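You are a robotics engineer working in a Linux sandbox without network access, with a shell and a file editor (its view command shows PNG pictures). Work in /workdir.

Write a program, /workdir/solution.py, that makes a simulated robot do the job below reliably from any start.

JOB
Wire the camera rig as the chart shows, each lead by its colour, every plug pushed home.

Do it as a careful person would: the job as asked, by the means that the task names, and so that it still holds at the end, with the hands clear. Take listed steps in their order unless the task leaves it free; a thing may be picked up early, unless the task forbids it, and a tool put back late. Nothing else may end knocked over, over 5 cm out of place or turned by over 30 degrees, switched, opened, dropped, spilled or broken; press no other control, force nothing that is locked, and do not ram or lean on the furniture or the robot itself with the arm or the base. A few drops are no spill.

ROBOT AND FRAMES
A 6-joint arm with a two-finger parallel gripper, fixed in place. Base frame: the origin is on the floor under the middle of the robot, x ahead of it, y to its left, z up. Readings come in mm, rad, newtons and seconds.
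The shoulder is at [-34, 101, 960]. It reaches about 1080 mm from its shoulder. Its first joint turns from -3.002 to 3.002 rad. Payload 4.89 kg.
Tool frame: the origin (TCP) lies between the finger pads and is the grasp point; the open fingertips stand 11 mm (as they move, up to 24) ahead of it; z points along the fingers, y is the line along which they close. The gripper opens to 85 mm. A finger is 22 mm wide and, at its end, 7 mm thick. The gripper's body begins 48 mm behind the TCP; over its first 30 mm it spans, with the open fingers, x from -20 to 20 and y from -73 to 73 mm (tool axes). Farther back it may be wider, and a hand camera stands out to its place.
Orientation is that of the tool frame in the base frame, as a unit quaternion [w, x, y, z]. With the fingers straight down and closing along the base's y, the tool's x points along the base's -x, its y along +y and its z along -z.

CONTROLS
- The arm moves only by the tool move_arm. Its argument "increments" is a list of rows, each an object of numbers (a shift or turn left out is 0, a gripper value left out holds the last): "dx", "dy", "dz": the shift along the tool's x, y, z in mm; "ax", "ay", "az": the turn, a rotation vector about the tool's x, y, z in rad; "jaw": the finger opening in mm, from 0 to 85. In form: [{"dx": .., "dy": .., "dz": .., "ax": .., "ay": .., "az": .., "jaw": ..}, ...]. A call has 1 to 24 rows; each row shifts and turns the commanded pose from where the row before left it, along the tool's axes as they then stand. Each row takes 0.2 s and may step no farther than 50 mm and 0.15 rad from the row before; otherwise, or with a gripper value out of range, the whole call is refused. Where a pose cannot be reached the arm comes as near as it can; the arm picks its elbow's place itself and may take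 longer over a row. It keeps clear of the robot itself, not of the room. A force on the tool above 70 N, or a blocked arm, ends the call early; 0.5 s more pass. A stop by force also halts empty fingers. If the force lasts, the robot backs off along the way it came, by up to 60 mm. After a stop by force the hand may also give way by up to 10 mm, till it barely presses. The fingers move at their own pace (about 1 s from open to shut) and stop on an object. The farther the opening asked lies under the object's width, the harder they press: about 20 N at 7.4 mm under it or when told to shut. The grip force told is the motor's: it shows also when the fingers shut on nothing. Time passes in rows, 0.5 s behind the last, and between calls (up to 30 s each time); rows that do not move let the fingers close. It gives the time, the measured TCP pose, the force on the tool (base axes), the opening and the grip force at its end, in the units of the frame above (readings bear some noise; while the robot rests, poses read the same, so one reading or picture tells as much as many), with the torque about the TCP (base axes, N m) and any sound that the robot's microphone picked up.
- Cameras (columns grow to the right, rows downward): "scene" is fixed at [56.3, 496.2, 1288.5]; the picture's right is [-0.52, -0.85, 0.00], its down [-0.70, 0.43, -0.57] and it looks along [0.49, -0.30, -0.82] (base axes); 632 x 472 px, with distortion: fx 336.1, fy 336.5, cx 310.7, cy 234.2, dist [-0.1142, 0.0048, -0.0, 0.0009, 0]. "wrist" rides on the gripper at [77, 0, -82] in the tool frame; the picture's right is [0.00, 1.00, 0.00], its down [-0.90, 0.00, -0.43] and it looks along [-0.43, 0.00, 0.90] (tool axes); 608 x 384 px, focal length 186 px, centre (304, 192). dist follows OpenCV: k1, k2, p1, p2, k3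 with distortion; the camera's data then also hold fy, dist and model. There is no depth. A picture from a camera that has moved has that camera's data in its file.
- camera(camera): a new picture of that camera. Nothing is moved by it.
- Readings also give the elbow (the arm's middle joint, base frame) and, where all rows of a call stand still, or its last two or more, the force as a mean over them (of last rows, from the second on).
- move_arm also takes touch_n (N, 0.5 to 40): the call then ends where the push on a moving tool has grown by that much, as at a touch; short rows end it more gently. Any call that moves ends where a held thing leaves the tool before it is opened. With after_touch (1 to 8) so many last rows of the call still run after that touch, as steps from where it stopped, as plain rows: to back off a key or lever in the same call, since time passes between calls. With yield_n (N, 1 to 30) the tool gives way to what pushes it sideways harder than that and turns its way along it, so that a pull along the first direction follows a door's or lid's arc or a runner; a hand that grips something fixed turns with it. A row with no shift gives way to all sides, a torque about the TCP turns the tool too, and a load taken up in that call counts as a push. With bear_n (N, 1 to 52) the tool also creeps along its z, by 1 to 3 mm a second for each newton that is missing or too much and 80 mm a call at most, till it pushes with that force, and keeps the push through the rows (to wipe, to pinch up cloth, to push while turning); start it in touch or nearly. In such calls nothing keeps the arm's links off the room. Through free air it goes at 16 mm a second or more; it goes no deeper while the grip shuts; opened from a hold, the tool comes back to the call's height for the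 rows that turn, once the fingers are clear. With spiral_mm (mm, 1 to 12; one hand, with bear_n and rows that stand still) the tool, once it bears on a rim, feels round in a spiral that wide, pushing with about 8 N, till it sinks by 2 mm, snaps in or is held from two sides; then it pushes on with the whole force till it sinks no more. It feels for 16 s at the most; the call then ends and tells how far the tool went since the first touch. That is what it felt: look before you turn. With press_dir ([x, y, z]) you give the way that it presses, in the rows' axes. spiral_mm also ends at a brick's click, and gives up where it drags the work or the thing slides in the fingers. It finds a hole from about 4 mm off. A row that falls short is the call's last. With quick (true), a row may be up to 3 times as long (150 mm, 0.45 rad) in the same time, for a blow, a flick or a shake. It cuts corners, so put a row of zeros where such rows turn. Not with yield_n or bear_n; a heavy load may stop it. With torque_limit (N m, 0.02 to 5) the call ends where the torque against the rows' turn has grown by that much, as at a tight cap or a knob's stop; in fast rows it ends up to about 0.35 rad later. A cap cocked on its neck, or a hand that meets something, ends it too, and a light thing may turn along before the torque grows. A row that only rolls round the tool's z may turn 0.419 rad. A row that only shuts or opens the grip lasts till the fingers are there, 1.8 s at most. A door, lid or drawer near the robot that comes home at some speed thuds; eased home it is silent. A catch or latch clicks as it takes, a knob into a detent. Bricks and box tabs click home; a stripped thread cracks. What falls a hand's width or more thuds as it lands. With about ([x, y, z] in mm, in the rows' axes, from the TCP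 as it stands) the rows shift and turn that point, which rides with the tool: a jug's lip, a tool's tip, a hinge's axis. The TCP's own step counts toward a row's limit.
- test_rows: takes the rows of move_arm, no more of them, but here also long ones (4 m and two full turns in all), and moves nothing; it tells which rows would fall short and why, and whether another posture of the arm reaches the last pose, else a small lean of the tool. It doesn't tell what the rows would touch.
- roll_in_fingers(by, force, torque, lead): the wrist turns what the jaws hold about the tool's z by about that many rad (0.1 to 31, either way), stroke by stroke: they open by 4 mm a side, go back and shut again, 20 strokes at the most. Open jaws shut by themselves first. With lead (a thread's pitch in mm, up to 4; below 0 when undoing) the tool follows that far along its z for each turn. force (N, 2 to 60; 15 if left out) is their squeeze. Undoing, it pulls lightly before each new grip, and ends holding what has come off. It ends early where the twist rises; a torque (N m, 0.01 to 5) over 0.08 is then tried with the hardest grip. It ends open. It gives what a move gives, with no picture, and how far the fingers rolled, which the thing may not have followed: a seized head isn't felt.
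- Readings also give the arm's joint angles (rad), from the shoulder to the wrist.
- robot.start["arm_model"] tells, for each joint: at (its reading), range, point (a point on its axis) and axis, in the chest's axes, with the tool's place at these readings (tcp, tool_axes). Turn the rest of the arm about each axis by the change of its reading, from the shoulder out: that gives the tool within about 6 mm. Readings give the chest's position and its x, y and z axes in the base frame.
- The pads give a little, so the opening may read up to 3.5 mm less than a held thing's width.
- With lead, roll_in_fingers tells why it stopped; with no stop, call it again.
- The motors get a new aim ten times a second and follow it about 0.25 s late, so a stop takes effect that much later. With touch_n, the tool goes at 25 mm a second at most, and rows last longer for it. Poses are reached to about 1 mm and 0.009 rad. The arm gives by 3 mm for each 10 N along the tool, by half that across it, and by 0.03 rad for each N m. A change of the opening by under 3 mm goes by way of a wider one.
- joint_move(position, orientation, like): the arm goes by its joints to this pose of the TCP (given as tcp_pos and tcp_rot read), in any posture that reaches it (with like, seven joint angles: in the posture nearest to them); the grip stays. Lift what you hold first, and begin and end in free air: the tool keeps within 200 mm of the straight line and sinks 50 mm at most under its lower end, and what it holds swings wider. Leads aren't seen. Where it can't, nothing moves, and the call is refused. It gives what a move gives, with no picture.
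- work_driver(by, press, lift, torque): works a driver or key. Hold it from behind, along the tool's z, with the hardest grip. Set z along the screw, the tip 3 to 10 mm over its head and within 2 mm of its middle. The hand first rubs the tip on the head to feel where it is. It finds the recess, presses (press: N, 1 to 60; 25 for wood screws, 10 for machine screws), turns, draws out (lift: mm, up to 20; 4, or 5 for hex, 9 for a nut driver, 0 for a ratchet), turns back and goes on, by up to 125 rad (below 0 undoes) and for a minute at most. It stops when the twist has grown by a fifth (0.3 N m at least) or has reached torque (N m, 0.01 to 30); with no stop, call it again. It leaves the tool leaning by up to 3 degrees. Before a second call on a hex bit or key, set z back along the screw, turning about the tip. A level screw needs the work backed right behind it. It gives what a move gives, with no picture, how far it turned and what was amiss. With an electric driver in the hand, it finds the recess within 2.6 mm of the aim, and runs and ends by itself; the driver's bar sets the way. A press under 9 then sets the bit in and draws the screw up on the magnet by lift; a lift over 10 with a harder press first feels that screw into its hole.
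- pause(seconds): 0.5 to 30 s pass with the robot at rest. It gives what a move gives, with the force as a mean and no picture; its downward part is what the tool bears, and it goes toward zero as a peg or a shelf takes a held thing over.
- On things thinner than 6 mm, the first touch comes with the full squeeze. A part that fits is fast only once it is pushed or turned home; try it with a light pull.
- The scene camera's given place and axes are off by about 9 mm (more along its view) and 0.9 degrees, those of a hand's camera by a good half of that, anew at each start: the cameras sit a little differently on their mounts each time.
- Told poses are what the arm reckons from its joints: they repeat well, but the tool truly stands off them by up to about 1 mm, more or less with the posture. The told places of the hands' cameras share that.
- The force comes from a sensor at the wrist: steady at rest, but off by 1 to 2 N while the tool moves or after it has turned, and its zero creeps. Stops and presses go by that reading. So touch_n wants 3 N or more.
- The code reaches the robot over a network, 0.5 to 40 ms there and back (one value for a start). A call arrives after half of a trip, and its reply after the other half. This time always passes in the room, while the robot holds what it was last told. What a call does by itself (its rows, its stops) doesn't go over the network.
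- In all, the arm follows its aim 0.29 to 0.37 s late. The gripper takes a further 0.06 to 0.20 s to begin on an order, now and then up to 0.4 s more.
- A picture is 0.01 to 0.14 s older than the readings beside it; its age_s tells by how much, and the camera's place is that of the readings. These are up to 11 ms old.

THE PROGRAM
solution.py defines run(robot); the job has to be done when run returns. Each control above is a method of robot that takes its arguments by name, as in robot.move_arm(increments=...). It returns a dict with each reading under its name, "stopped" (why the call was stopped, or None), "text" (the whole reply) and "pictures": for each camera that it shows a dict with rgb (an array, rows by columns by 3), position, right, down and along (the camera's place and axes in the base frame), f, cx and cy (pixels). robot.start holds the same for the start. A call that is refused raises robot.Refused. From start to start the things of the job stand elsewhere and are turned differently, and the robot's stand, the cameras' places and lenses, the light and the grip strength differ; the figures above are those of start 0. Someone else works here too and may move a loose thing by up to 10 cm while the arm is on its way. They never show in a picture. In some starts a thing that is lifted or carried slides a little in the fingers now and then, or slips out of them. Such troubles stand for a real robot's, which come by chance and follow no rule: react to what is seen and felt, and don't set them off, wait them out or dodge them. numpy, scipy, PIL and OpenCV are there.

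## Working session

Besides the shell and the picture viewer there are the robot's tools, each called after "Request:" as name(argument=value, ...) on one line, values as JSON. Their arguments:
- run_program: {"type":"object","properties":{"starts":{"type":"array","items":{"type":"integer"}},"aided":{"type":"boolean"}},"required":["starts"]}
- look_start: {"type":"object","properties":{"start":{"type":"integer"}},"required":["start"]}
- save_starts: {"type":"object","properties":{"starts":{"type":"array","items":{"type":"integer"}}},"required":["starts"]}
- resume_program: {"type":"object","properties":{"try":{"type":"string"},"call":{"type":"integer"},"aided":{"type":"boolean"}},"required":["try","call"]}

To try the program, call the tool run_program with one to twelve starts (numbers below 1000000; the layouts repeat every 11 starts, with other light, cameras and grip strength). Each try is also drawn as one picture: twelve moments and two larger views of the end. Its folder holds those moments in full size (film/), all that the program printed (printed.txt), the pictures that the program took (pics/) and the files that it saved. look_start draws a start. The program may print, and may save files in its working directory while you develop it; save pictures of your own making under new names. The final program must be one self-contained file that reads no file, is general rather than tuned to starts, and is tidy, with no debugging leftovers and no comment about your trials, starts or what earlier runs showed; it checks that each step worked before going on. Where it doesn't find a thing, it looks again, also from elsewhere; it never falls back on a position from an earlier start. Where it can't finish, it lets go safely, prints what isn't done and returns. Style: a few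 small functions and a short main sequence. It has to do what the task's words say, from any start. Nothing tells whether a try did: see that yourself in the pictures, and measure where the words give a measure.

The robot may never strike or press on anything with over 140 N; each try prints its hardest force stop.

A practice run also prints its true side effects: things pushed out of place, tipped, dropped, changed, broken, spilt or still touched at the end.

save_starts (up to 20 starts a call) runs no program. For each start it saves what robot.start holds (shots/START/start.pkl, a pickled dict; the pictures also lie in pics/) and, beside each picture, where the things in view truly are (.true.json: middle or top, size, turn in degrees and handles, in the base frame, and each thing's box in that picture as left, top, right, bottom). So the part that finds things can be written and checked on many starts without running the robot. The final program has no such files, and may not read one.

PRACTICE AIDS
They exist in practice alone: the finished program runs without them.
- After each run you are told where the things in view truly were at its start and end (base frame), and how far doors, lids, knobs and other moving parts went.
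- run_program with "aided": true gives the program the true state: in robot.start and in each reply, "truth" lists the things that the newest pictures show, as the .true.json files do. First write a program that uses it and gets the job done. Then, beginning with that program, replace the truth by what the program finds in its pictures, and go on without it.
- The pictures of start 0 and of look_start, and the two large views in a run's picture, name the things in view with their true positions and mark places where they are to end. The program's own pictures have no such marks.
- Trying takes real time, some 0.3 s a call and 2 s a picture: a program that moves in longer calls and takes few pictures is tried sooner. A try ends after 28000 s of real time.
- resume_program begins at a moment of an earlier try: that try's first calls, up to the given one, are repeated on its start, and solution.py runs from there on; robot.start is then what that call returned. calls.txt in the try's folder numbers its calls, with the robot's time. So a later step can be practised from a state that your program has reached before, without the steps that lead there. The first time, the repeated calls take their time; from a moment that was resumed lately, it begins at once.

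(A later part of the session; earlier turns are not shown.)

```bash
cd /workdir; wc -l src/*.py; cat src/a_head.py src/b_arm.py
```

```text
   60 src/a_head.py
  124 src/b_arm.py
  116 src/c_rig.py
  128 src/d_scene.py
   28 src/dev.py
  279 src/e_plugs.py
  299 src/f_plan.py
  486 src/g_do.py
 1520 total
"""Wire the camera rig as its chart shows.

Lengths are in mm, angles in rad.  A tool pose is (x, y, z, yaw, lean): at yaw 0 the hand
camera is on the robot's side, and a positive lean tips the hand away from its camera.
"""
from contextlib import contextmanager, suppress

import cv2
import numpy as np
from scipy.ndimage import map_coordinates
from scipy.optimize import least_squares
from scipy.spatial import cKDTree
from scipy.spatial.transform import Rotation

UP = np.array([0.0, 0.0, 1.0])
SHOULDER = np.array([60.0, 0.0, 960.0])
FINGER_REACH, FINGER_HALF = 24.0, 11.0
WIDE, AJAR = 85.0, 23.0
STEPS = 45

# The rig, from the middle of the hub's top: x towards the devices, y to the left.
SOCKETS = np.array([[0, y, 0] for y in (125, 75, 25, -25, -75, -125)]
                   + [[130, y, 20.2] for y in (142, 94, 24, -24, -94, -142)], float)
SQUARE = 23.7
HUB_HEIGHT = 44.0
RIG_BOXES = np.array([[[-44, -182, -50], [178, 182, -37]],     # plate
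                      [[-30, -159, -50], [30, 159, 0]],        # hub
                      [[99, -48, -50], [162, 48, 20]],         # strobe
                      [[99, 69, -50], [162, 167, 20]],         # cameras
                      [[99, -167, -50], [162, -69, 20]],
                      [[82, -140, -30], [99, 140, 10]]], float)  # lenses
TABLE_DEPTH, TABLE_HALF = 550, 550
CHART_FOOT, CHART_HALF, CHART_TOP, CHART_LEAN = 330, 212, 265, 0.53

HUES = {"red": (-15, 11), "orange": (11, 33), "yellow": (33, 65),
        "green": (95, 165), "blue": (203, 240), "purple": (245, 295)}
BLADED = ("blue", "green")
PIN_LENGTH = {"red": 9, "orange": 14, "yellow": 14, "green": 9, "blue": 9, "purple": 14}
PIN_SPAN = {"red": 3.2, "orange": 2.2, "yellow": 2.2, "green": 6.5, "blue": 6.5, "purple": 2.2}


def turn(x=0.0, y=0.0, z=0.0):
    return Rotation.from_rotvec([x, y, z]).as_matrix()


def wrap(angle):
    return (angle + np.pi) % (2 * np.pi) - np.pi


def excess(value, limit):
    return np.clip(np.subtract(value, limit), 0, None)


def flat(angle):
    return np.array([np.cos(angle), np.sin(angle), 0.0])


def tool_axes(pose):
    return turn(z=pose[3]) @ turn(y=pose[4]) @ np.diag([-1.0, 1.0, -1.0])


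# ---------------------------------------------------------------- the arm and its camera

class View:
    """A picture with the true place and axes of the camera that took it."""

    def __init__(self, picture, mount):
        self.rgb = picture["rgb"].astype(np.float32)
        self.f = picture["f"]
        self.middle = np.array([picture["cx"], picture["cy"]]) - 0.5
        self.told = (np.array(picture["position"]),
                     np.column_stack([picture["right"], picture["down"], picture["along"]]))
        self.remount(mount)

    def remount(self, mount):
        place, axes = self.told
        self.place, self.axes = place + axes @ mount[:3], axes @ turn(*mount[3:6])

    def pixels(self, points):
        d = (np.asarray(points) - self.place) @ self.axes
        return d[..., :2] / np.maximum(d[..., 2:], 1.0) * self.f + self.middle

    def rays(self, pixels):
        d = (np.asarray(pixels, float) - self.middle) / self.f
        return np.concatenate([d, np.ones_like(d[..., :1])], -1) @ self.axes.T

    def on_level(self, pixels, z):
        d = self.rays(pixels)
        return self.place + d * (z - self.place[2]) / d[..., 2:]


def sample(image, pixels, outside=0.0):
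    return map_coordinates(image, [pixels[..., 1], pixels[..., 0]], order=1, cval=outside)


class Mishap(Exception):
    """The arm was stopped, or what it held has left the fingers."""


class Arm:
    """Moves the tool through poses and keeps the newest readings."""

    def __init__(self, robot):
        self.robot = robot
        self.mount, self.aim = np.zeros(6), np.eye(3)
        self.read(robot.start)

    def read(self, reply):
        w, x, y, z = reply["tcp_rot"]
        self.reply, self.width, self.stop = reply, reply["width"], reply.get("stopped") or ""
        self.place = np.array(reply["tcp_pos"], float)
        self.axes = Rotation.from_quat([x, y, z, w]).as_matrix()
        self.short = "out of reach" in reply.get("text", "")
        if self.short or "measured" in self.stop or np.abs(self.axes - self.aim).max() > 0.04:
            self.aim = self.axes
        side = self.aim[:, 1]
        yaw = np.arctan2(-side[0], side[1])
        lean = np.arctan2(-self.aim[:, 2] @ flat(yaw), -self.aim[2, 2])
        about = reply["joint angles"][0] - reply["joint angles"][6]
        self.pose = np.array([*self.place, about + wrap(yaw - about), lean])

    def rows(self, poses):
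        rows, place = [], self.place
        for pose in poses:
            goal = tool_axes(pose)
            change = [*(self.aim.T @ (pose[:3] - place)), *Rotation.from_matrix(self.aim.T @ goal).as_rotvec()]
            rows.append(dict(zip(("dx", "dy", "dz", "ax", "ay", "az"), map(float, change))))
            place, self.aim = pose[:3], goal
        return rows

    def move(self, *poses, step=46.0, jaw=None, rest=0, **options):
        """Go through the poses, as near as the arm reaches, and rest for so many rows; False at a touch."""
        poses, shortfalls = [*poses, *poses[-1:] * rest], 0
        while poses and shortfalls < 8:
            poses = between([self.pose, *poses], step)
            rows = self.rows(poses[:24])
            if jaw is not None:
                rows[0]["jaw"] = jaw
            self.read(self.robot.move_arm(increments=rows, **options))
            if "as much as was asked" in self.stop:
                return False
            if self.stop:
                raise Mishap(self.stop)
            shortfalls += self.short
            done = np.argmin([stride(pose - self.pose) for pose in poses[:24]]) + 2 if self.short else 24
            poses = poses[done:]
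        return True

    def jaw(self, opening):
        self.read(self.robot.move_arm(increments=[{"jaw": opening}]))

    def feel_in(self):
        """Bear straight down, feel round for a hole and push into it."""
        self.read(self.robot.move_arm(increments=[{"dx": 0.0}] * 3, bear_n=22, spiral_mm=5,
                                      press_dir=(-self.axes[2]).tolist()))

    def look(self):
        return View(self.robot.camera(camera="wrist")["pictures"]["wrist"], self.mount)

    @contextmanager
    def guarded(self):
        """After a mishap, open the fingers and raise the hand as far as it goes freely."""
        try:
            yield
        except (Mishap, self.robot.Refused):
            print("   mishap", str(__import__("sys").exc_info()[1])[:60])  # DEV
            self.jaw(AJAR + 9)
            with suppress(Mishap):
                self.move(raised(self.pose, 60), step=15, touch_n=15)


def stride(change):
    """The length of a change of pose, with 0.0028 rad counting as a mm."""
    return max(np.linalg.norm(change[:3]), np.linalg.norm(change[3:]) / 0.0028)


def between(poses, step):
    """The poses after the first, filled in to steps of that length."""
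    filled = []
    for a, b in zip(poses, poses[1:]):
        change = np.asarray(b, float) - a
        count = max(1, int(np.ceil(stride(change) / step - 0.05)))
        filled += [a + change * (k + 1) / count for k in range(count)]
    return filled
```

```bash
cd /workdir; cat src/g_do.py
```

```text
# ---------------------------------------------------------------- looking

def side_views(arm, rig):
    """Pictures of both halves of the table and of the rig between them."""
    side, views = 1 if arm.place[1] > rig[1] else -1, []
    for y, lean in ((300, 0.15), (300, -0.35), (0, 0.0), (-300, -0.35), (-300, 0.15)):
        arm.move([rig[0] + 75, rig[1] + side * y, rig[2] + 186, 0, lean], jaw=WIDE, rest=1)
        views.append(arm.look())
    return views


def set_up(arm):
    """The scene with the wiring that the chart shows, or None."""
    rig, views = find_rig(arm)
    if rig is None:
        return None
    scene = Scene(rig, views + side_views(arm, rig))
    for back, up, lean in ((270, 290, -0.85), (240, 340, -0.7), (300, 250, -1.0), (220, 400, -0.5)):
        travel(arm, scene, [*scene.chart_point(0, 0) + [-back, 0, up], 0, lean], WIDE, 200)
        scene.wiring = read_chart(scene, arm.look())
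        if scene.wiring:
            return scene
    return None


def survey(arm, scene):
    """Look over the table; follow the rig if it has moved, and forget any plug that has left its socket."""
    side = 300 if arm.place[1] > scene.origin[1] else -300
    travel(arm, scene, [*scene.origin + [75, side, 186], 0, 0.15], AJAR, 150)
    views = side_views(arm, scene.origin)
    rig = guess_rig(views[2]) if len(scene.plugged) < 5 else None
    if rig is not None and np.linalg.norm(rig[:2] - scene.origin[:2]) + 150 * abs(rig[3] - scene.yaw) > 15:
        print("   rig moved", rig)  # DEV
        rig = find_rig(arm)[0]
        if rig is not None:
            scene.place_rig(rig)
    for socket, hold in list(scene.plugged.items()):
        hidden = sum(filled(scene, views[2], standing(scene, colour, socket)) for colour in HUES) > 0.4
        if not hidden and max(filled(scene, view, standing(scene, hold.colour, socket)) for view in views) < 0.5:
            print("   not standing", hold.colour, socket)  # DEV
            del scene.plugged[socket]
    return Leads(scene, views)


def close_views(arm, scene, place, heading):
    """Pictures from close by on both sides of something that lies along a heading."""
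    outward, views = np.arctan2(place[1], place[0]), []
    stances = [(up, yaw, 0) for up in (55, 95) for yaw in (heading + np.pi, heading, outward)]
    stances += [(up, outward + off, lean) for up in (95, 150, 230) for lean in (0, -0.45) for off in (0, 0.7, -0.7)]
    for aside in (60, -60):
        poses = []
        for up, yaw, lean in stances:
            pose = np.array([*place + aside * flat(heading + np.pi / 2), yaw, lean])
            pose[:3] -= tool_axes(pose) @ [50, 0, up]
            poses.append(best_winding(scene, pose, AJAR, 40))
        pose, gap = max(poses, key=lambda pair: min(pair[1], 12))
        if gap < 2:
            raise Mishap("no room to look")
        travel(arm, scene, pose, AJAR, 62)
        views.append(arm.look())
    return views


def inspect(arm, scene, plug, tries):
    """A close look at a plug: the plug (None if it isn't there) and the pictures; of a pair, each has its turn."""
    views = close_views(arm, scene, plug.place, plug.heading)
    patches = [Patch(scene, view, plug.colour, plug.place, 36) for view in views]
    guesses = [Plug(plug.colour, plug.state + [0, 0, 0, about, 0, 0]) for about in (0, np.pi)]
    plug = min((fit_plug(patches, guess, [8, 8, 8, 0.5, 0.3, 0.3]) for guess in guesses), key=lambda p: p.misfit)
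    if plug.misfit > 0.95 and not scene.filled_sockets(plug.colour):
        twin = fit_pair(scene, patches, plug)[tries % 2]
        print("   pair %.2f -> %.2f" % (plug.misfit, twin.misfit))  # DEV
        plug = twin if twin.misfit < 0.6 * plug.misfit else plug
    print("   seen", plug, '%.2f' % min(filled(scene, view, plug) for view in views))  # DEV
    if min(filled(scene, view, plug) for view in views) < 0.6:
        return None, views
    if abs(plug.dip) < 0.07 and abs(plug.roll) < 0.15 and abs(plug.place[2] - scene.table - 7) < 1.8:
        level = Plug(plug.colour, [*plug.place[:2], scene.table + 7, plug.heading, 0, 0])
        plug = fit_plug(patches, level, [3, 3, 0, 0.2, 0, 0], plug.others)
    return plug, views


# ---------------------------------------------------------------- taking plugs

def let_go(arm, opening=AJAR):
    arm.jaw(opening)
    back = arm.pose.copy()
    back[:3] += 25 * (UP - arm.axes[:, 2])
    arm.move(back, raised(back, 30), step=20)


def wound(arm, pose):
    """The pose, with the wrist wound as it is now."""
    return np.array([*pose[:3], arm.pose[3] + wrap(pose[3] - arm.pose[3]), pose[4]])


def look_again(arm, scene, plug, slack):
    """The plug as the hand's camera shows it now, or None if it is gone or partly hidden; and the picture."""
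    view = arm.look()
    patches = [Patch(scene, view, plug.colour, plug.place, 38)]
    guesses = [Plug(plug.colour, [*plug.points([ahead, 0, 0]), *plug.state[3:]]) for ahead in (0, -13, 10)]
    again = min((fit_plug(patches, guess, slack, plug.others) for guess in guesses), key=lambda p: p.misfit)
    shift = (again.place - plug.place) @ plug.axes
    print("   again", shift, "%.2f" % filled(scene, view, again))  # DEV
    return again if filled(scene, view, again) > 0.75 and np.all(np.abs(shift[:2]) < [24, 9]) else None, view


def close_on(arm, scene, plug, lean, reverse, under):
    """Lower the fingers round a plug and shut them, anew if it has slid along; how it sits in them, or None."""
    for least, most in ((-3, 7), (-4.5, 8), (-4.5, 10)):
        pose = wound(arm, grip_pose(plug, lean, reverse, under))
        if not arm.move(raised(pose, 2), pose, step=5, touch_n=7):
            arm.move(raised(arm.pose, 0.7))
        if arm.place[2] > pose[2] + under - 1.2:
            if arm.width < 20:
                break
            arm.jaw(18.5)
            continue
        arm.jaw(0.0)
        height, roll = max(plug.place[2], scene.table + arm.width / 2), np.pi / 4 if arm.width > 17 else plug.roll
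        gripped = Plug(plug.colour, [*plug.place[:2], height, plug.heading, plug.dip, roll])
        seen, view = look_again(arm, scene, gripped, [3, 3, 0, 0.3, 0, 0])
        if seen is None or arm.width > 21 or back_to_front(scene, view, seen):
            break
        ahead = (seen.place - plug.place - arm.place + pose[:3]) @ flat(plug.heading)
        if 12.5 < arm.width < (16.5 if lean else 21) and least - 3 * (not lean) < ahead < most:
            return Hold(seen, arm.place, arm.axes, view)
        arm.jaw(AJAR + 2)
        plug = Plug(plug.colour, [*seen.place[:2], *plug.state[2:]])
    print("   no grip", (arm.pose - pose).round(2), arm.width)  # DEV
    return let_go(arm, AJAR + 4)


def pick(arm, scene, plug, lean, reverse, under, ahead=0):
    """Grip a plug where it lies, the fingers coming down that far ahead of it; how it sits in them, or None."""
    travel(arm, scene, raised(grip_pose(plug, lean, reverse, under), 30), AJAR, 80)
    plug = look_again(arm, scene, plug, [6, 6, 0, 0.4, 0, 0])[0]
    if plug is None:
        return None
    pose = wound(arm, grip_pose(plug, lean, reverse, under))
    start = moved(pose, ahead, plug.heading)
    arm.move(raised(start, 16), step=15)
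    if ahead:
        arm.move(start, pose, step=4, touch_n=8)
    return close_on(arm, scene, plug, lean, reverse, under)


def put_down(arm, scene, hold, pose):
    """Bring the held plug down on the table at a pose, pin first so that its cable trails behind."""
    behind = raised(pose, 30)
    behind[:3] += 30 * flat(pose[3]) * (-1 if hold.reversed else 1)
    arm.move(*route(scene, arm.pose, behind, AJAR, 60), raised(pose, 10), step=25)
    arm.move(raised(pose, -1), step=4, touch_n=5)


def tilt_hand(arm, scene, hold, heading, lean):
    """Lean the hand over a plug just put down, the loosened fingers keeping it in line, and grip it again."""
    place = arm.place + arm.axes @ hold.place - 2 * flat(heading)
    plug = Plug(hold.colour, [*place[:2], scene.table + 7, heading, 0, 0])
    arm.jaw(arm.width + 3.5)
    tilts = np.linspace(max(arm.pose[4], 0.05), lean, 8)
    if arm.move(*(wound(arm, grip_pose(plug, tilt, under=3)) for tilt in tilts), step=25, touch_n=12):
        return close_on(arm, scene, plug, lean, False, 4.5)
    return let_go(arm, AJAR + 9)


def grasp(arm, scene, leads, plug, views):
    """Get a plug into the leaning hand, straight away or by way of a free place; how it sits there, or None."""
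    def depth(along):
        over_cable = crowding(scene, views, plug, along, (-5,)) > 0.02
        return np.clip(plug.place[2] - scene.table - (4.8 if over_cable else 2.5), 2.2, 6)

    level = abs(plug.dip) < 0.15 and abs(plug.roll) < 0.25
    lean = level and crowding(scene, views, plug, (-22, 11), (1, 5)) < 0.02 and tilt_for(scene, plug)
    print("   crowd %.2f %.2f" % tuple(crowding(scene, views, plug, (-22, 11), h) for h in ((1, 5), (-5,))))  # DEV
    print("   lean", lean)  # DEV
    hold = lean and pick(arm, scene, plug, lean, False, depth((-22, 11)))
    if hold:
        return hold
    plan, ahead = plan_shift(scene, leads, plug), way_in(scene, views, plug)
    print("   shift", plan and (plan[0], plan[1].place[:2].round().tolist(), round(np.degrees(plan[1].heading)), plan[3]))  # DEV
    if ahead: print("   slide", ahead)  # DEV
    hold = plan and pick(arm, scene, plug, 0, plan[0], depth((ahead - 12, ahead + 11)), ahead)
    if not hold:
        return None
    reverse, laid, yaw, lean = plan
    scene.rests[plug.colour].append(laid.place)
    pose = hold.lying(laid.place, laid.heading)
    put_down(arm, scene, hold, np.array([*pose[:3], yaw, pose[4]]))
    return let_go(arm, AJAR + 9) if reverse else tilt_hand(arm, scene, hold, laid.heading, lean)


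def give_back(arm, scene, leads, hold):
    """Lay a plug that won't go in on the table again."""
    side = 1 if scene.local(arm.place)[1] > 0 else -1
    near = Plug(hold.colour, [*scene.room([60, side * 300, 7 - HUB_HEIGHT]), side * np.pi / 2, 0, 0])
    poses = (best_winding(scene, hold.lying(laid.place, laid.heading), AJAR, 25) for laid in resting_places(scene, leads, near))
    arm.move(raised(arm.pose, max(0, scene.table + 200 - arm.place[2])))
    put_down(arm, scene, hold, next((pose for pose, gap in poses if gap > 6), hold.lying(near.place, near.heading)))
    let_go(arm, AJAR + 9)


# ---------------------------------------------------------------- plugging in

def hanging_way(scene, leads, colour, start, goal, lean):
    """Poses that lift a whole lead and carry it, clear of the rig and well inside the table's edges, to over a place."""
    middle = np.median(np.vstack([leads.points[colour], start]), 0)
    here, there = scene.local(np.array([middle, goal]))[:, 1]
    stops = [((start + middle) / 2, 240), (middle, 470 if abs(here) > 230 else 590)]
    stops += [(scene.room([60, y, 0]), 590) for y in np.sign(there) * np.array([-220, 0, 220]) if (y - here) * there > 0]
    return [aloft(scene, scene.inside(place), height, np.arctan2(place[1], place[0]) / 2, lean) for place, height in stops]


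def lay_out(arm, scene, leads, hold, spot, yaw):
    """Lift the whole lead and lay its other plug at a spot, on the way to its device; a picture from aloft."""
    away = (spot - scene.sockets[scene.wiring[hold.colour][0]]) * [1, 1, 0]
    away /= np.linalg.norm(away)
    lean = max(hold.lean - np.pi / 2, -0.55)
    over = aloft(scene, spot + 15 * away, 470, yaw, lean)
    carry(arm, scene, 70, *hanging_way(scene, leads, hold.colour, arm.place, spot, lean), over, step=28, rest=8)
    view = arm.look()
    arm.move(raised(over, -50), aloft(scene, spot - 60 * away, 345, yaw, lean), step=16)
    return view


def bring_over(arm, scene, hold, socket, yaw):
    """Lift a lead's second plug and let the slack down between the devices and the hub; a picture from aloft."""
    ends, lean = list(scene.wiring[hold.colour]), max(hold.lean - np.pi / 2, -0.55)
    halfway, gap = (arm.place + scene.sockets[ends].mean(0)) / 2, scene.room([70, SOCKETS[ends, 1].mean(), 0])
    carry(arm, scene, 80, aloft(scene, halfway, 260, yaw, lean), aloft(scene, gap, 330, yaw, lean), step=25, rest=1)
    return arm.look()


def socket_shift(scene, view, socket):
    """How far a socket's square shows from where it was taken to be; nothing if it is hidden."""
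    local, pixels = matched_corners(view, [*scene.origin, scene.yaw], 9)
    own = np.linalg.norm(local - SOCKETS[socket], axis=1) < 20
    print("   square", own.any())  # DEV
    return (view.on_level(pixels[own], scene.sockets[socket][2]) - scene.room(local[own])).mean(0) if own.any() else 0


def feel_top(arm, scene, pose):
    """The pose at the height where the pin meets the top, felt at two places beside the hole."""
    heights = []
    for heading in (scene.yaw, scene.yaw + np.pi / 2):
        beside = moved(pose, 14, heading)
        arm.move(raised(beside, 11), step=15)
        arm.move(raised(beside, -6), step=3, touch_n=5)
        heights.append(arm.place[2] - pose[2])
    print("   top %.1f/%.1f" % tuple(heights))  # DEV
    return raised(pose, min(*heights, 8))


def sweep(arm, scene, pose, radius):
    """Push cables away from a socket with the pin: outwards from the hole, once round it and back."""
    pose, ring = raised(pose, 1.3), []
    for heading in scene.yaw + np.arange(15) * np.pi / 6:
        free = (r for r in range(radius, 14, -4) if clearance(scene, moved(pose, r, heading), 14) > 1)
        ring.append(moved(pose, next(free, 14), heading))
    arm.move(raised(arm.pose, 8), raised(pose, 8), raised(pose, 3), step=8)
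    if not arm.move(pose, *ring, pose, step=8, touch_n=12):
        print("   sweep stopped")  # DEV
        arm.move(raised(arm.pose, 8), raised(pose, 8), raised(pose, 3), step=8)


def push_in(arm, scene, hold, socket, yaw, radius):
    """Clear a socket and push the held plug into it; how deep the pin went, and whether it snapped."""
    way = SOCKETS[socket] + [[20 * (socket < 6), 0, 70], [0, 0, 32]]
    arm.move(*(hold.upright(tip, yaw) for tip in scene.room(way)), step=20, rest=1)
    pose = feel_top(arm, scene, hold.upright(scene.sockets[socket] + socket_shift(scene, arm.look(), socket), yaw))
    sweep(arm, scene, pose, radius)
    arm.look()  # DEV
    arm.feel_in()
    sank = -arm.reply.get("the tool went since the first touch", [0, 0, 0])[2]  # DEV
    print("   in %d yaw %.2f" % (socket, yaw - scene.yaw), arm.reply.get("heard"), "depth %.1f sank %.1f" % (pose[2] - arm.place[2], sank), (arm.place - pose[:3])[:2], arm.width)  # DEV
    return pose[2] - arm.place[2], "snap" in str(arm.reply.get("heard"))


def draw_out(arm, scene, hold, socket, depth):
    """Shut the fingers on a plug whose pin is that deep in a socket, and draw it out."""
    arm.jaw(0.0)
    if not 12.5 < arm.width < 21:
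        raise Mishap("the plug isn't in the fingers")
    hold.measure(standing(scene, hold.colour, socket, max(PIN_LENGTH[hold.colour] - depth, 0)), arm.place, arm.axes)
    scene.plugged.pop(socket, None)
    arm.move(raised(arm.pose, 20), step=5)


def plug_in(arm, scene, hold, socket, wish):
    """Push the held plug in till it snaps home at its full depth, and let go; or else keep hold of it."""
    for radius, margin in ((22, 0.2), (42, -0.4), (22, -0.6), (42, -0.8)):
        yaw, gap = entry_yaw(scene, hold, socket, hold.on_edge, wish)
        if arm.width < 12.5 or gap < -4:
            return
        depth, snapped = push_in(arm, scene, hold, socket, yaw, radius)
        if snapped and depth > PIN_LENGTH[hold.colour] + margin:
            scene.plugged[socket], hold.home = hold, arm.pose
            return let_go(arm)
        if depth > 5:
            arm.jaw(arm.width + 3.5)
            fingers = arm.place[2] - finger_drop(arm.pose[4]) - scene.sockets[socket][2]
            arm.move(raised(arm.pose, np.clip(5 - fingers, 0, 4)), step=4)
            draw_out(arm, scene, hold, socket, depth)
        elif hold.colour in BLADED:
            hold.on_edge = not hold.on_edge
        arm.move(raised(arm.pose, 50), step=12)


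def connect(arm, scene, leads, hold):
    """Take the held plug to its socket, the device's first, and plug it in."""
    socket = scene.empty_sockets(hold.colour)[0]
    if scene.filled_sockets(hold.colour):
        wish = np.sign(scene.local(arm.place)[1]) * (1.9 if socket > 5 else 0.15)
        view = bring_over(arm, scene, hold, socket, np.clip(wish, -1.5, 1.5))
    else:
        spot = landing_place(scene, leads, hold.colour)[1]
        scene.landings[hold.colour].append(spot)
        print("   land", spot.round(), scene.local(spot).round())  # DEV
        wish = np.sign(scene.local(spot)[1]) * 1.9
        view = lay_out(arm, scene, leads, hold, spot, np.clip(wish, -1.5, 1.5))
    if hold.on_edge is None:
        hold.on_edge = hold.colour in BLADED and blade_on_edge(hold, [hold.view, view])
    plug_in(arm, scene, hold, socket, wish)


def deliver(arm, scene, leads, hold):
    """Connect the held plug; whatever stays in the fingers is laid back on the table."""
    try:
        connect(arm, scene, leads, hold)
    finally:
        if 1.5 < arm.width < 21:
            give_back(arm, scene, leads, hold)


# ---------------------------------------------------------------- leads that offer no plug to grip

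def unplug(arm, scene, socket):
    """Pull a plug out of its socket again; how it sits in the fingers, or None."""
    hold = scene.plugged[socket]
    back = raised(hold.home, 25)
    back[:3] -= 25 * tool_axes(back)[:, 2]
    travel(arm, scene, raised(back, 30), AJAR + 6, 185)
    if not arm.move(back, raised(hold.home, 0.4), step=6, touch_n=8):
        return let_go(arm)
    draw_out(arm, scene, hold, socket, PIN_LENGTH[hold.colour])
    return hold


def take_cable(arm, scene, colour, place, heading):
    """Grip a cable from above near a place; True if it is in the fingers."""
    views = close_views(arm, scene, place, heading)
    spots = place + np.array([[0, y, z] for y in np.arange(-25, 25.1) for z in np.arange(-3, 70.0)]) @ turn(z=heading).T
    cover = np.mean([np.min([sample(colour_maps(scene, view)[colour], view.pixels(spots + x * flat(heading)))
                             for view in views], 0) for x in (-4, 0, 4)], 0)
    if cover.max() < 0.6:
        return False
    best = spots[np.argmax(np.minimum(cover, 0.9) - 0.002 * np.linalg.norm(spots - place, axis=1))]
    core = np.average(spots, axis=0, weights=cover ** 2 * (np.linalg.norm(spots - best, axis=1) < 6))
    poses = [best_winding(scene, np.array([*core + 24 * UP, heading + about, 0]), AJAR) for about in (0, np.pi)]
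    pose, gap = max(poses, key=lambda pair: pair[1])
    print("   cable", place, core, gap)  # DEV
    if gap <= -1:
        return False
    travel(arm, scene, raised(pose, 25), AJAR - 3, 80)
    if not arm.move(raised(pose, -8), step=5, touch_n=5):
        arm.move(raised(arm.pose, 0.7))
    arm.jaw(0.0)
    print("   cable width", arm.width, arm.place - pose[:3])  # DEV
    if not 1.5 < arm.width < 16:
        let_go(arm)
        return False
    return True


def spread_out(arm, scene, leads, colour, setbacks):
    """Take a lead by its cable and lay it out on a free stretch of the table."""
    for place, heading in cable_places(scene, leads, colour):
        poses = [np.array([*place + 26 * UP, heading + about, 0]) for about in (0, np.pi)]
        if not setbacks.at(colour, place) and max(best_winding(scene, pose, AJAR)[1] for pose in poses) > 1:
            setbacks.add(colour, place)
            if take_cable(arm, scene, colour, place, heading):
                first, last = free_stretch(scene, leads, colour)
                print("   stretch", first, last, scene.edge_distance(np.array([first, last])))  # DEV
                way = hanging_way(scene, leads, colour, place, first, -0.4)
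                way += [aloft(scene, first, height, 0, -0.4) for height in (450, 380)]
                carry(arm, scene, 70, *way, aloft(scene, last, 45, 0, 0), step=22)
                let_go(arm, AJAR + 9)
            return


def start_over(arm, scene, leads, colour, setbacks):
    """Lift a lead as a whole, by its plug in the rig or by its cable, to lay it elsewhere."""
    print("   start over", colour)  # DEV
    setbacks.restarts[colour] += 1
    for socket in scene.filled_sockets(colour):
        hold = unplug(arm, scene, socket)
        if hold:
            return deliver(arm, scene, leads, hold)
    return spread_out(arm, scene, leads, colour, setbacks)


# ---------------------------------------------------------------- the job

class Setbacks:
    """Where things have been tried already, and how often each lead has been started over."""

    def __init__(self):
        self.places, self.restarts = [], dict.fromkeys(HUES, 0)

    def add(self, colour, place):
        self.places.append((colour, place))

    def at(self, colour, place):
        return sum(c == colour and np.linalg.norm(p - place) < 12 for c, p in self.places)


def choose(scene, leads, setbacks):
    """The colour to go on with (None if there is none) and its best plug (None if the lead has to be started over).

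    Leads on top come first, and those of the middle sockets, so that none has to pass under another's arch.
    """
    def lead_merit(colour):
        if scene.filled_sockets(colour):
            return 70
        from_rig = np.abs(scene.local(np.vstack([leads.points[colour], SHOULDER]))[:, 1]).mean()
        further_in = sum(0 < SOCKETS[k, 1] / SOCKETS[scene.wiring[colour][0], 1] < 1
                         for k in range(6, 12) if k not in scene.plugged)
        return (min(landing_place(scene, leads, colour)[0], 40) / 2 - 12 * min(leads.covered[colour], 3) ** 1.6
                - 0.03 * from_rig - 26 * further_in)

    def plug_merit(plug):
        free = leads.space(plug.colour, plug)(plug.points([[x, y, 0] for x in (-12, 0, 8) for y in (-9, 9)])).min()
        doubtful = sum(filled(scene, view, plug) > 0.6 for view in leads.views) < 2
        return (2 * np.clip(free, -3, 10) + 5 * bool(tilt_for(scene, plug)) - 20 * doubtful
                - 45 * setbacks.at(plug.colour, plug.place) - 50 * hemmed_in(scene, plug))

    choices = [(-160, None, None)]
    for colour in filter(scene.empty_sockets, HUES):
        merit = lead_merit(colour)
        choices += [(merit + plug_merit(plug), colour, plug) for plug in leads.plugs[colour]]
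        choices.append((merit - 24 - 15 * setbacks.restarts[colour], colour, None))
    print("  ", " ".join("%s%.0f" % (c[0], m) for m, c, p in choices if p))  # DEV
    return max(choices, key=lambda choice: choice[0])[1:]


def next_step(arm, scene, leads, colour, sighting, setbacks):
    """Put one more plug in, or else change something so that it may work the next time."""
    if sighting is None:
        return start_over(arm, scene, leads, colour, setbacks)
    tries = setbacks.at(colour, sighting.place)
    setbacks.add(colour, sighting.place)
    plug, views = inspect(arm, scene, sighting, tries)
    if plug is None:
        return setbacks.add(colour, sighting.place)
    hold = grasp(arm, scene, leads, plug, views)
    if hold:
        deliver(arm, scene, leads, hold)


def wire_up(arm, scene):
    """Go on, looking over the table before each step, till all plugs stand in their sockets or nothing is left to try."""
    setbacks = Setbacks()
    for steps_left in range(STEPS, -1, -1):
        with arm.guarded():
            leads = survey(arm, scene)
            print("[%d] %.0fs" % (len(REC.log), arm.reply["clock"]), sorted(scene.plugged))  # DEV
            colour, sighting = choose(scene, leads, setbacks)
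            if colour is None or not steps_left:
                return
            next_step(arm, scene, leads, colour, sighting, setbacks)


def run(robot):
    np.set_printoptions(suppress=True, precision=1, linewidth=200)  # DEV
    arm, scene = Arm(robot), None
    for _ in range(3):
        with arm.guarded():
            scene = scene or set_up(arm)
    if scene is None:
        print("Not done: the rig or its chart wasn't found.")
        return
    wire_up(arm, scene)
    missing = [colour for colour in HUES if scene.empty_sockets(colour)]
    print("Not done, still to be connected: " + ", ".join(missing) if missing else "All six leads are connected.")
```

```bash
cd /workdir; cat src/c_rig.py src/d_scene.py src/dev.py
```

```text
# ---------------------------------------------------------------- finding the rig

def sharpen_corners(grey, corners):
    """Move the four sides of a bright quadrangle onto its edges."""
    along, out = np.linspace(0.2, 0.8, 7), np.arange(-2.5, 2.6, 0.25)
    lines = []
    for a, b in zip(corners, np.roll(corners, -1, 0)):
        normal = np.array([b[1] - a[1], a[0] - b[0]]) / (np.linalg.norm(b - a) + 1e-9)
        normal *= np.sign(normal @ (a - corners.mean(0)))
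        profile = sample(grey, a + along[:, None, None] * (b - a) + out[:, None] * normal)
        fall = np.clip(-np.diff(profile, axis=1), 0, None) ** 2
        slope, offset = np.polyfit(along, fall @ (out[1:] - 0.125) / (fall.sum(1) + 1e-6), 1)
        lines.append(np.cross([*(a + offset * normal), 1], [*(b + (offset + slope) * normal), 1]))
    meets = np.cross(np.roll(lines, 1, 0), lines)
    return meets[:, :2] / (meets[:, 2:] + 1e-12)


def white_squares(view):
    """The sockets' white squares: their corners in the picture and in the room."""
    grey = view.rgb.min(2)
    smooth, window = cv2.GaussianBlur(grey, (0, 0), 0.8), np.ones((15, 15), np.uint8)
    high, low = cv2.dilate(smooth, window), cv2.erode(smooth, window)
    bright = ((grey > (high + low) / 2) & (high > 1.6 * low + 10)).astype(np.uint8)
    found = []
    for outline in cv2.findContours(bright, cv2.RETR_LIST, cv2.CHAIN_APPROX_NONE)[0]:
        area, hull = -cv2.contourArea(outline, True), cv2.convexHull(outline)
        if not 60 < area < 4000 or len(hull) < 4:
            continue
        corners = cv2.approxPolyN(hull.astype(np.float32), 4).reshape(-1, 2)
        if len(corners) != 4 or area < 0.85 * cv2.contourArea(corners):
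            continue
        corners = sharpen_corners(grey, sharpen_corners(grey, corners.astype(float)))
        if not np.all(view.rays(corners)[:, 2] < -0.2):
            continue
        unit = view.on_level(corners, view.place[2] - 1) - view.place
        sides = np.linalg.norm(unit - np.roll(unit, 1, 0), axis=1)
        diagonals = np.linalg.norm(unit[:2] - unit[2:], axis=1) / np.sqrt(2)
        if np.ptp([*sides, *diagonals]) < 0.13 * sides.mean():
            found.append((corners, view.place + unit * SQUARE / sides.mean()))
    return found


def guess_rig(view):
    """A first place (x, y, z, yaw) of the rig from one picture, or None."""
    squares = white_squares(view)
    best, most = None, 6
    for pixels, room in squares:
        for z in room[0, 2] + np.array([-12, -6, 0, 6, 12]):
            hub, top = (np.array([view.on_level(p, level).mean(0) for p, _ in squares])
                        for level in (z, z + SOCKETS[6, 2]))
            start = view.on_level(pixels, z).mean(0)
            for end in hub:
                gaps = np.linalg.norm(end - start) / 50
                yaw = wrap(np.arctan2(*(end - start)[1::-1]) + np.pi / 2)
                if gaps < 2.5 or abs(gaps - round(gaps)) > 0.1 or abs(yaw) > 0.8:
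                    continue
                for first in range(6 - round(gaps)):
                    places = (SOCKETS - SOCKETS[first]) @ turn(z=yaw).T + start
                    misses = [np.linalg.norm((hub if k < 6 else top) - place, axis=1).min()
                              for k, place in enumerate(places)]
                    score = np.clip(1.2 - np.array(misses) / 15, 0, 1).sum()
                    if score > most:
                        best, most = np.array([*places[:6].mean(0), yaw]), score
    return best


def matched_corners(view, rig, reach):
    """Pairs of a square's corners on the rig and in the picture."""
    axes, pairs = turn(z=rig[3]), []
    for pixels, _ in white_squares(view):
        for socket in SOCKETS:
            local = (view.on_level(pixels, rig[2] + socket[2]) - rig[:3]) @ axes
            spread = local - local.mean(0)
            if np.linalg.norm(local.mean(0) - socket) < reach and np.abs(np.abs(spread[:, :2]) - 12).max() < 2.5:
                pairs += zip(socket + np.sign(spread) * [SQUARE / 2, SQUARE / 2, 0], pixels)
    return tuple(map(np.array, zip(*pairs))) if pairs else (np.zeros((0, 3)), np.zeros((0, 2)))


def fit_rig_and_mount(views, rig, mount):
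    """Adjust the rig's place and the camera's seat on the hand to all the squares seen."""
    def misses(x):
        out = [x[4:7] / 30, x[7:] / 0.05]
        for view, (local, pixels) in zip(views, matches):
            view.remount(x[4:])
            out.append((view.pixels(local @ turn(z=x[3]).T + x[:3]) - pixels).ravel())
        return np.concatenate(out)

    x = np.concatenate([rig, mount])
    for reach in (22, 6):
        matches = [matched_corners(view, x[:4], reach) for view in views]
        x = least_squares(misses, x, loss="soft_l1", f_scale=0.4, x_scale=[1, 1, 1, 0.005] + [1] * 3 + [0.005] * 3).x
        left = misses(x)
    good = sum(len(local) >= 12 for local, _ in matches) >= 4 and np.median(np.abs(left)) < 0.5
    print("cal", x.round(4), [len(m[0]) // 4 for m in matches], left.std())  # DEV
    return (x[:4], x[4:]) if good else None


def find_rig(arm):
    """Find the rig, then measure it and the camera's seat from several sides."""
    for x, y, z in ((620, 120, 1010), (680, 60, 980), (560, 200, 980), (600, -120, 1030), (600, 360, 1030)):
        arm.move([x, y, z, 0, 0], jaw=WIDE, rest=1)
        views = [arm.look()]
        rig = guess_rig(views[0])
        if rig is None:
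            continue
        for offset in ([40, 0, 115, 1.2, 0], [40, 0, 115, -1.2, 0], [40, 0, 100, 0, -0.5],
                       [70, 0, 115, 0, 0.35], [60, 0, 115, 0, 0]):
            arm.move(np.add([*rig, 0], offset), rest=2)
            views.append(arm.look())
        fitted = fit_rig_and_mount(views, rig, arm.mount)
        if fitted:
            rig, arm.mount = fitted
            return rig, views
    return None, None


# ---------------------------------------------------------------- the table, the rig and the chart

class Scene:
    """Where the fixed things stand, and the colour cast of the light."""

    def __init__(self, rig, views):
        self.place_rig(rig)
        self.table = rig[2] - HUB_HEIGHT
        whites = self.room((SOCKETS[:, None] + [[7, 7, 0], [-7, 7, 0], [7, -7, 0], [-7, -7, 0]]).reshape(-1, 3))
        white = np.nanmedian([[sample(v.rgb[..., c], v.pixels(whites), np.nan) for v in views]
                              for c in range(3)], axis=(1, 2))
        self.gain = (160 / white).astype(np.float32)
        self.front, self.middle = self.table_edges(views)
        self.wiring, self.plugged = None, {}
        self.landings, self.rests = ({colour: [] for colour in HUES} for _ in range(2))

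    def place_rig(self, rig):
        self.origin, self.yaw, self.axes = rig[:3], rig[3], turn(z=rig[3])
        self.sockets = self.room(SOCKETS)

    def room(self, local):
        return np.asarray(local) @ self.axes.T + self.origin

    def local(self, points):
        return (np.asarray(points) - self.origin) @ self.axes

    def filled_sockets(self, colour):
        return [k for k in self.wiring[colour] if k in self.plugged]

    def empty_sockets(self, colour):
        return [k for k in self.wiring[colour] if k not in self.plugged]

    def table_edges(self, views):
        """The x of the table's front edge and the y of its middle."""
        def steps(xs, ys, axis):
            grid = np.stack(np.broadcast_arrays(xs[:, None], ys[None], self.table), -1)
            total = 0
            for view in views:
                top = np.log(sample(view.rgb[..., 2], view.pixels(grid), np.nan) + 20)
                top = np.moveaxis(top, axis, 0)
                total = total + np.percentile(np.nan_to_num(top[6:] - top[:-6]), (35, 65), axis=1)
            return np.maximum(total[0], -total[1])

        xs = self.origin[0] + np.arange(-230.0, -70.0)
        front = xs[3 + np.argmax(steps(xs, self.origin[1] + np.arange(-400.0, 400.0, 8), 0))]
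        ys = self.origin[1] + np.arange(-90.0, 90.0)
        xs = front + np.arange(20.0, 260.0, 6)
        both = steps(xs, ys + TABLE_HALF, 1) + steps(xs, ys - TABLE_HALF, 1)
        return front, ys[3 + np.argmax(both)]

    def chart_point(self, left, up):
        """A point on the chart's face, from the middle of its foot."""
        return np.stack(np.broadcast_arrays(self.front + CHART_FOOT + up * np.sin(CHART_LEAN), self.middle + left,
                                            self.table + up * np.cos(CHART_LEAN)), -1)

    def edge_distance(self, points):
        return np.minimum(TABLE_DEPTH / 2 - np.abs(points[..., 0] - self.front - TABLE_DEPTH / 2),
                          TABLE_HALF - np.abs(points[..., 1] - self.middle))

    def inside(self, point):
        """The nearest point that is well away from the table's front and sides."""
        side = TABLE_HALF - 140
        return np.clip(point, [self.front + 180, self.middle - side, -np.inf], [np.inf, self.middle + side, np.inf])

    def rig_distance(self, points, boxes=None):
        boxes = RIG_BOXES if boxes is None else boxes
        local = self.local(points)[..., None, :]
        outside = np.maximum(boxes[:, 0] - local, local - boxes[:, 1])
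        return (np.linalg.norm(np.maximum(outside, 0), axis=-1) + np.minimum(outside.max(-1), 0)).min(-1)

    def chart_distance(self, points):
        d = points - self.chart_point(0, 0)
        face = np.maximum(d[..., 2] * np.sin(CHART_LEAN) - d[..., 0] * np.cos(CHART_LEAN), -d[..., 0])
        outside = np.stack([face, np.abs(d[..., 1]) - CHART_HALF, d[..., 2] - CHART_TOP], -1)
        return np.linalg.norm(np.maximum(outside, 0), axis=-1) + np.minimum(outside.max(-1), 0)

    def before_chart(self, view, points, margin=0.0):
        """Which of the points the chart doesn't hide."""
        sight = points + np.linspace(0.02, 1, 20)[:, None, None] * (view.place - points)
        return self.chart_distance(sight).min(0) > margin

    def surface(self, view, pixels, above=0.0):
        """Where the rays meet the table or the rig, raised by `above`, and which box they meet (-1: none)."""
        rays = view.rays(pixels)
        rays[..., 2] = np.minimum(rays[..., 2], -1e-3)
        depth = (self.table + above - view.place[2]) / rays[..., 2]
        which = np.full(depth.shape, -1)
        start, local = self.local(view.place - above * UP), rays @ self.axes + 1e-9
        for k, box in enumerate(RIG_BOXES):
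            low, high = (box[0] - start) / local, (box[1] - start) / local
            enter, leave = np.minimum(low, high).max(-1), np.maximum(low, high).min(-1)
            nearer = (enter < leave) & (enter > 0) & (enter < depth)
            depth, which = np.where(nearer, enter, depth), np.where(nearer, k, which)
        return view.place + rays * depth[..., None], which


def hue_maps(rgb):
    """Hue in degrees, colourfulness and saturation of a white-balanced picture."""
    hue, saturation, _ = cv2.split(cv2.cvtColor(cv2.GaussianBlur(rgb, (0, 0), 0.7), cv2.COLOR_RGB2HSV))
    return hue, np.ptp(rgb, axis=2), saturation


def hue_match(hue, colour):
    low, high = HUES[colour]
    return (hue - low) % 360 < high - low


def read_chart(scene, view):
    """For each colour, the numbers of its device socket and its hub socket; None if unclear."""
    grid = scene.chart_point(np.arange(200.0, -200.0, -1)[None], np.arange(60.0, 260.0)[:, None])
    pixels = view.pixels(grid).astype(np.float32)
    hue, chroma, saturation = hue_maps(cv2.remap(view.rgb * scene.gain, pixels, None, cv2.INTER_LINEAR))
    lines = {}
    for colour in HUES:
        mask = (hue_match(hue, colour) & (saturation > 0.24) & (chroma > 20)).astype(np.uint8)
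        depth = cv2.GaussianBlur(mask * chroma, (0, 0), 3)
        peaks = np.argwhere((depth == cv2.dilate(depth, np.ones((21, 21)))) & (depth > 0.45 * depth.max()))
        pairs = [(a, b) for a in peaks for b in peaks if b[0] - a[0] > 90]
        if not pairs:
            return None
        lines[colour] = max(pairs, key=lambda pair: min(depth[tuple(end)] for end in pair))
    ends = np.array(list(lines.values()))
    if np.ptp(ends[..., 0], axis=0).max() > 20 or np.diff(np.sort(ends[..., 1], 0), axis=0).min() < 25:
        return None
    ranks = ends[..., 1].argsort(0).argsort(0)
    return {colour: (int(6 + device), int(hub)) for colour, (hub, device) in zip(lines, ranks)}



_run = run
def run(robot):
    import pickle, sys, io, builtins, traceback
    def slim(r): return dict(r, pictures={c: {k: v for k, v in p.items() if k != "rgb"} for c, p in r.get("pictures", {}).items()})
    class Rec:
        def __init__(s):
            s.start = robot.start; s.Refused = robot.Refused; s.log = [("start", {}, slim(robot.start))]
        def __getattr__(s, name):
            def call(**kw):
                r = getattr(robot, name)(**kw)
                s.log.append((name, kw, slim(r)))
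                if r.get("stopped") and "it sank" not in r["stopped"]: print("   [%d] STOP %s" % (len(s.log) - 1, r["stopped"][:110]))
                if r.get("heard") and r.get("heard") != "snap": print("   [%d] HEARD %s" % (len(s.log) - 1, r["heard"]))
                if "short" in r.get("text", ""): print("   [%d] SHORT %s" % (len(s.log) - 1, [l[:150] for l in r["text"].split("\n") if "short" in l]))
                return r
            return call
    global REC, print
    REC = Rec()
    out = open("log.txt", "w")
    print = lambda *a: (builtins.print(*a, file=out, flush=True), builtins.print(*a) if str(a[0])[:3] in ("Not", "All") else None)
    try:
        _run(REC)
    except Exception:
        print(traceback.format_exc()); raise
    finally:
        pickle.dump(REC.log, open("rec.pkl", "wb"))
```

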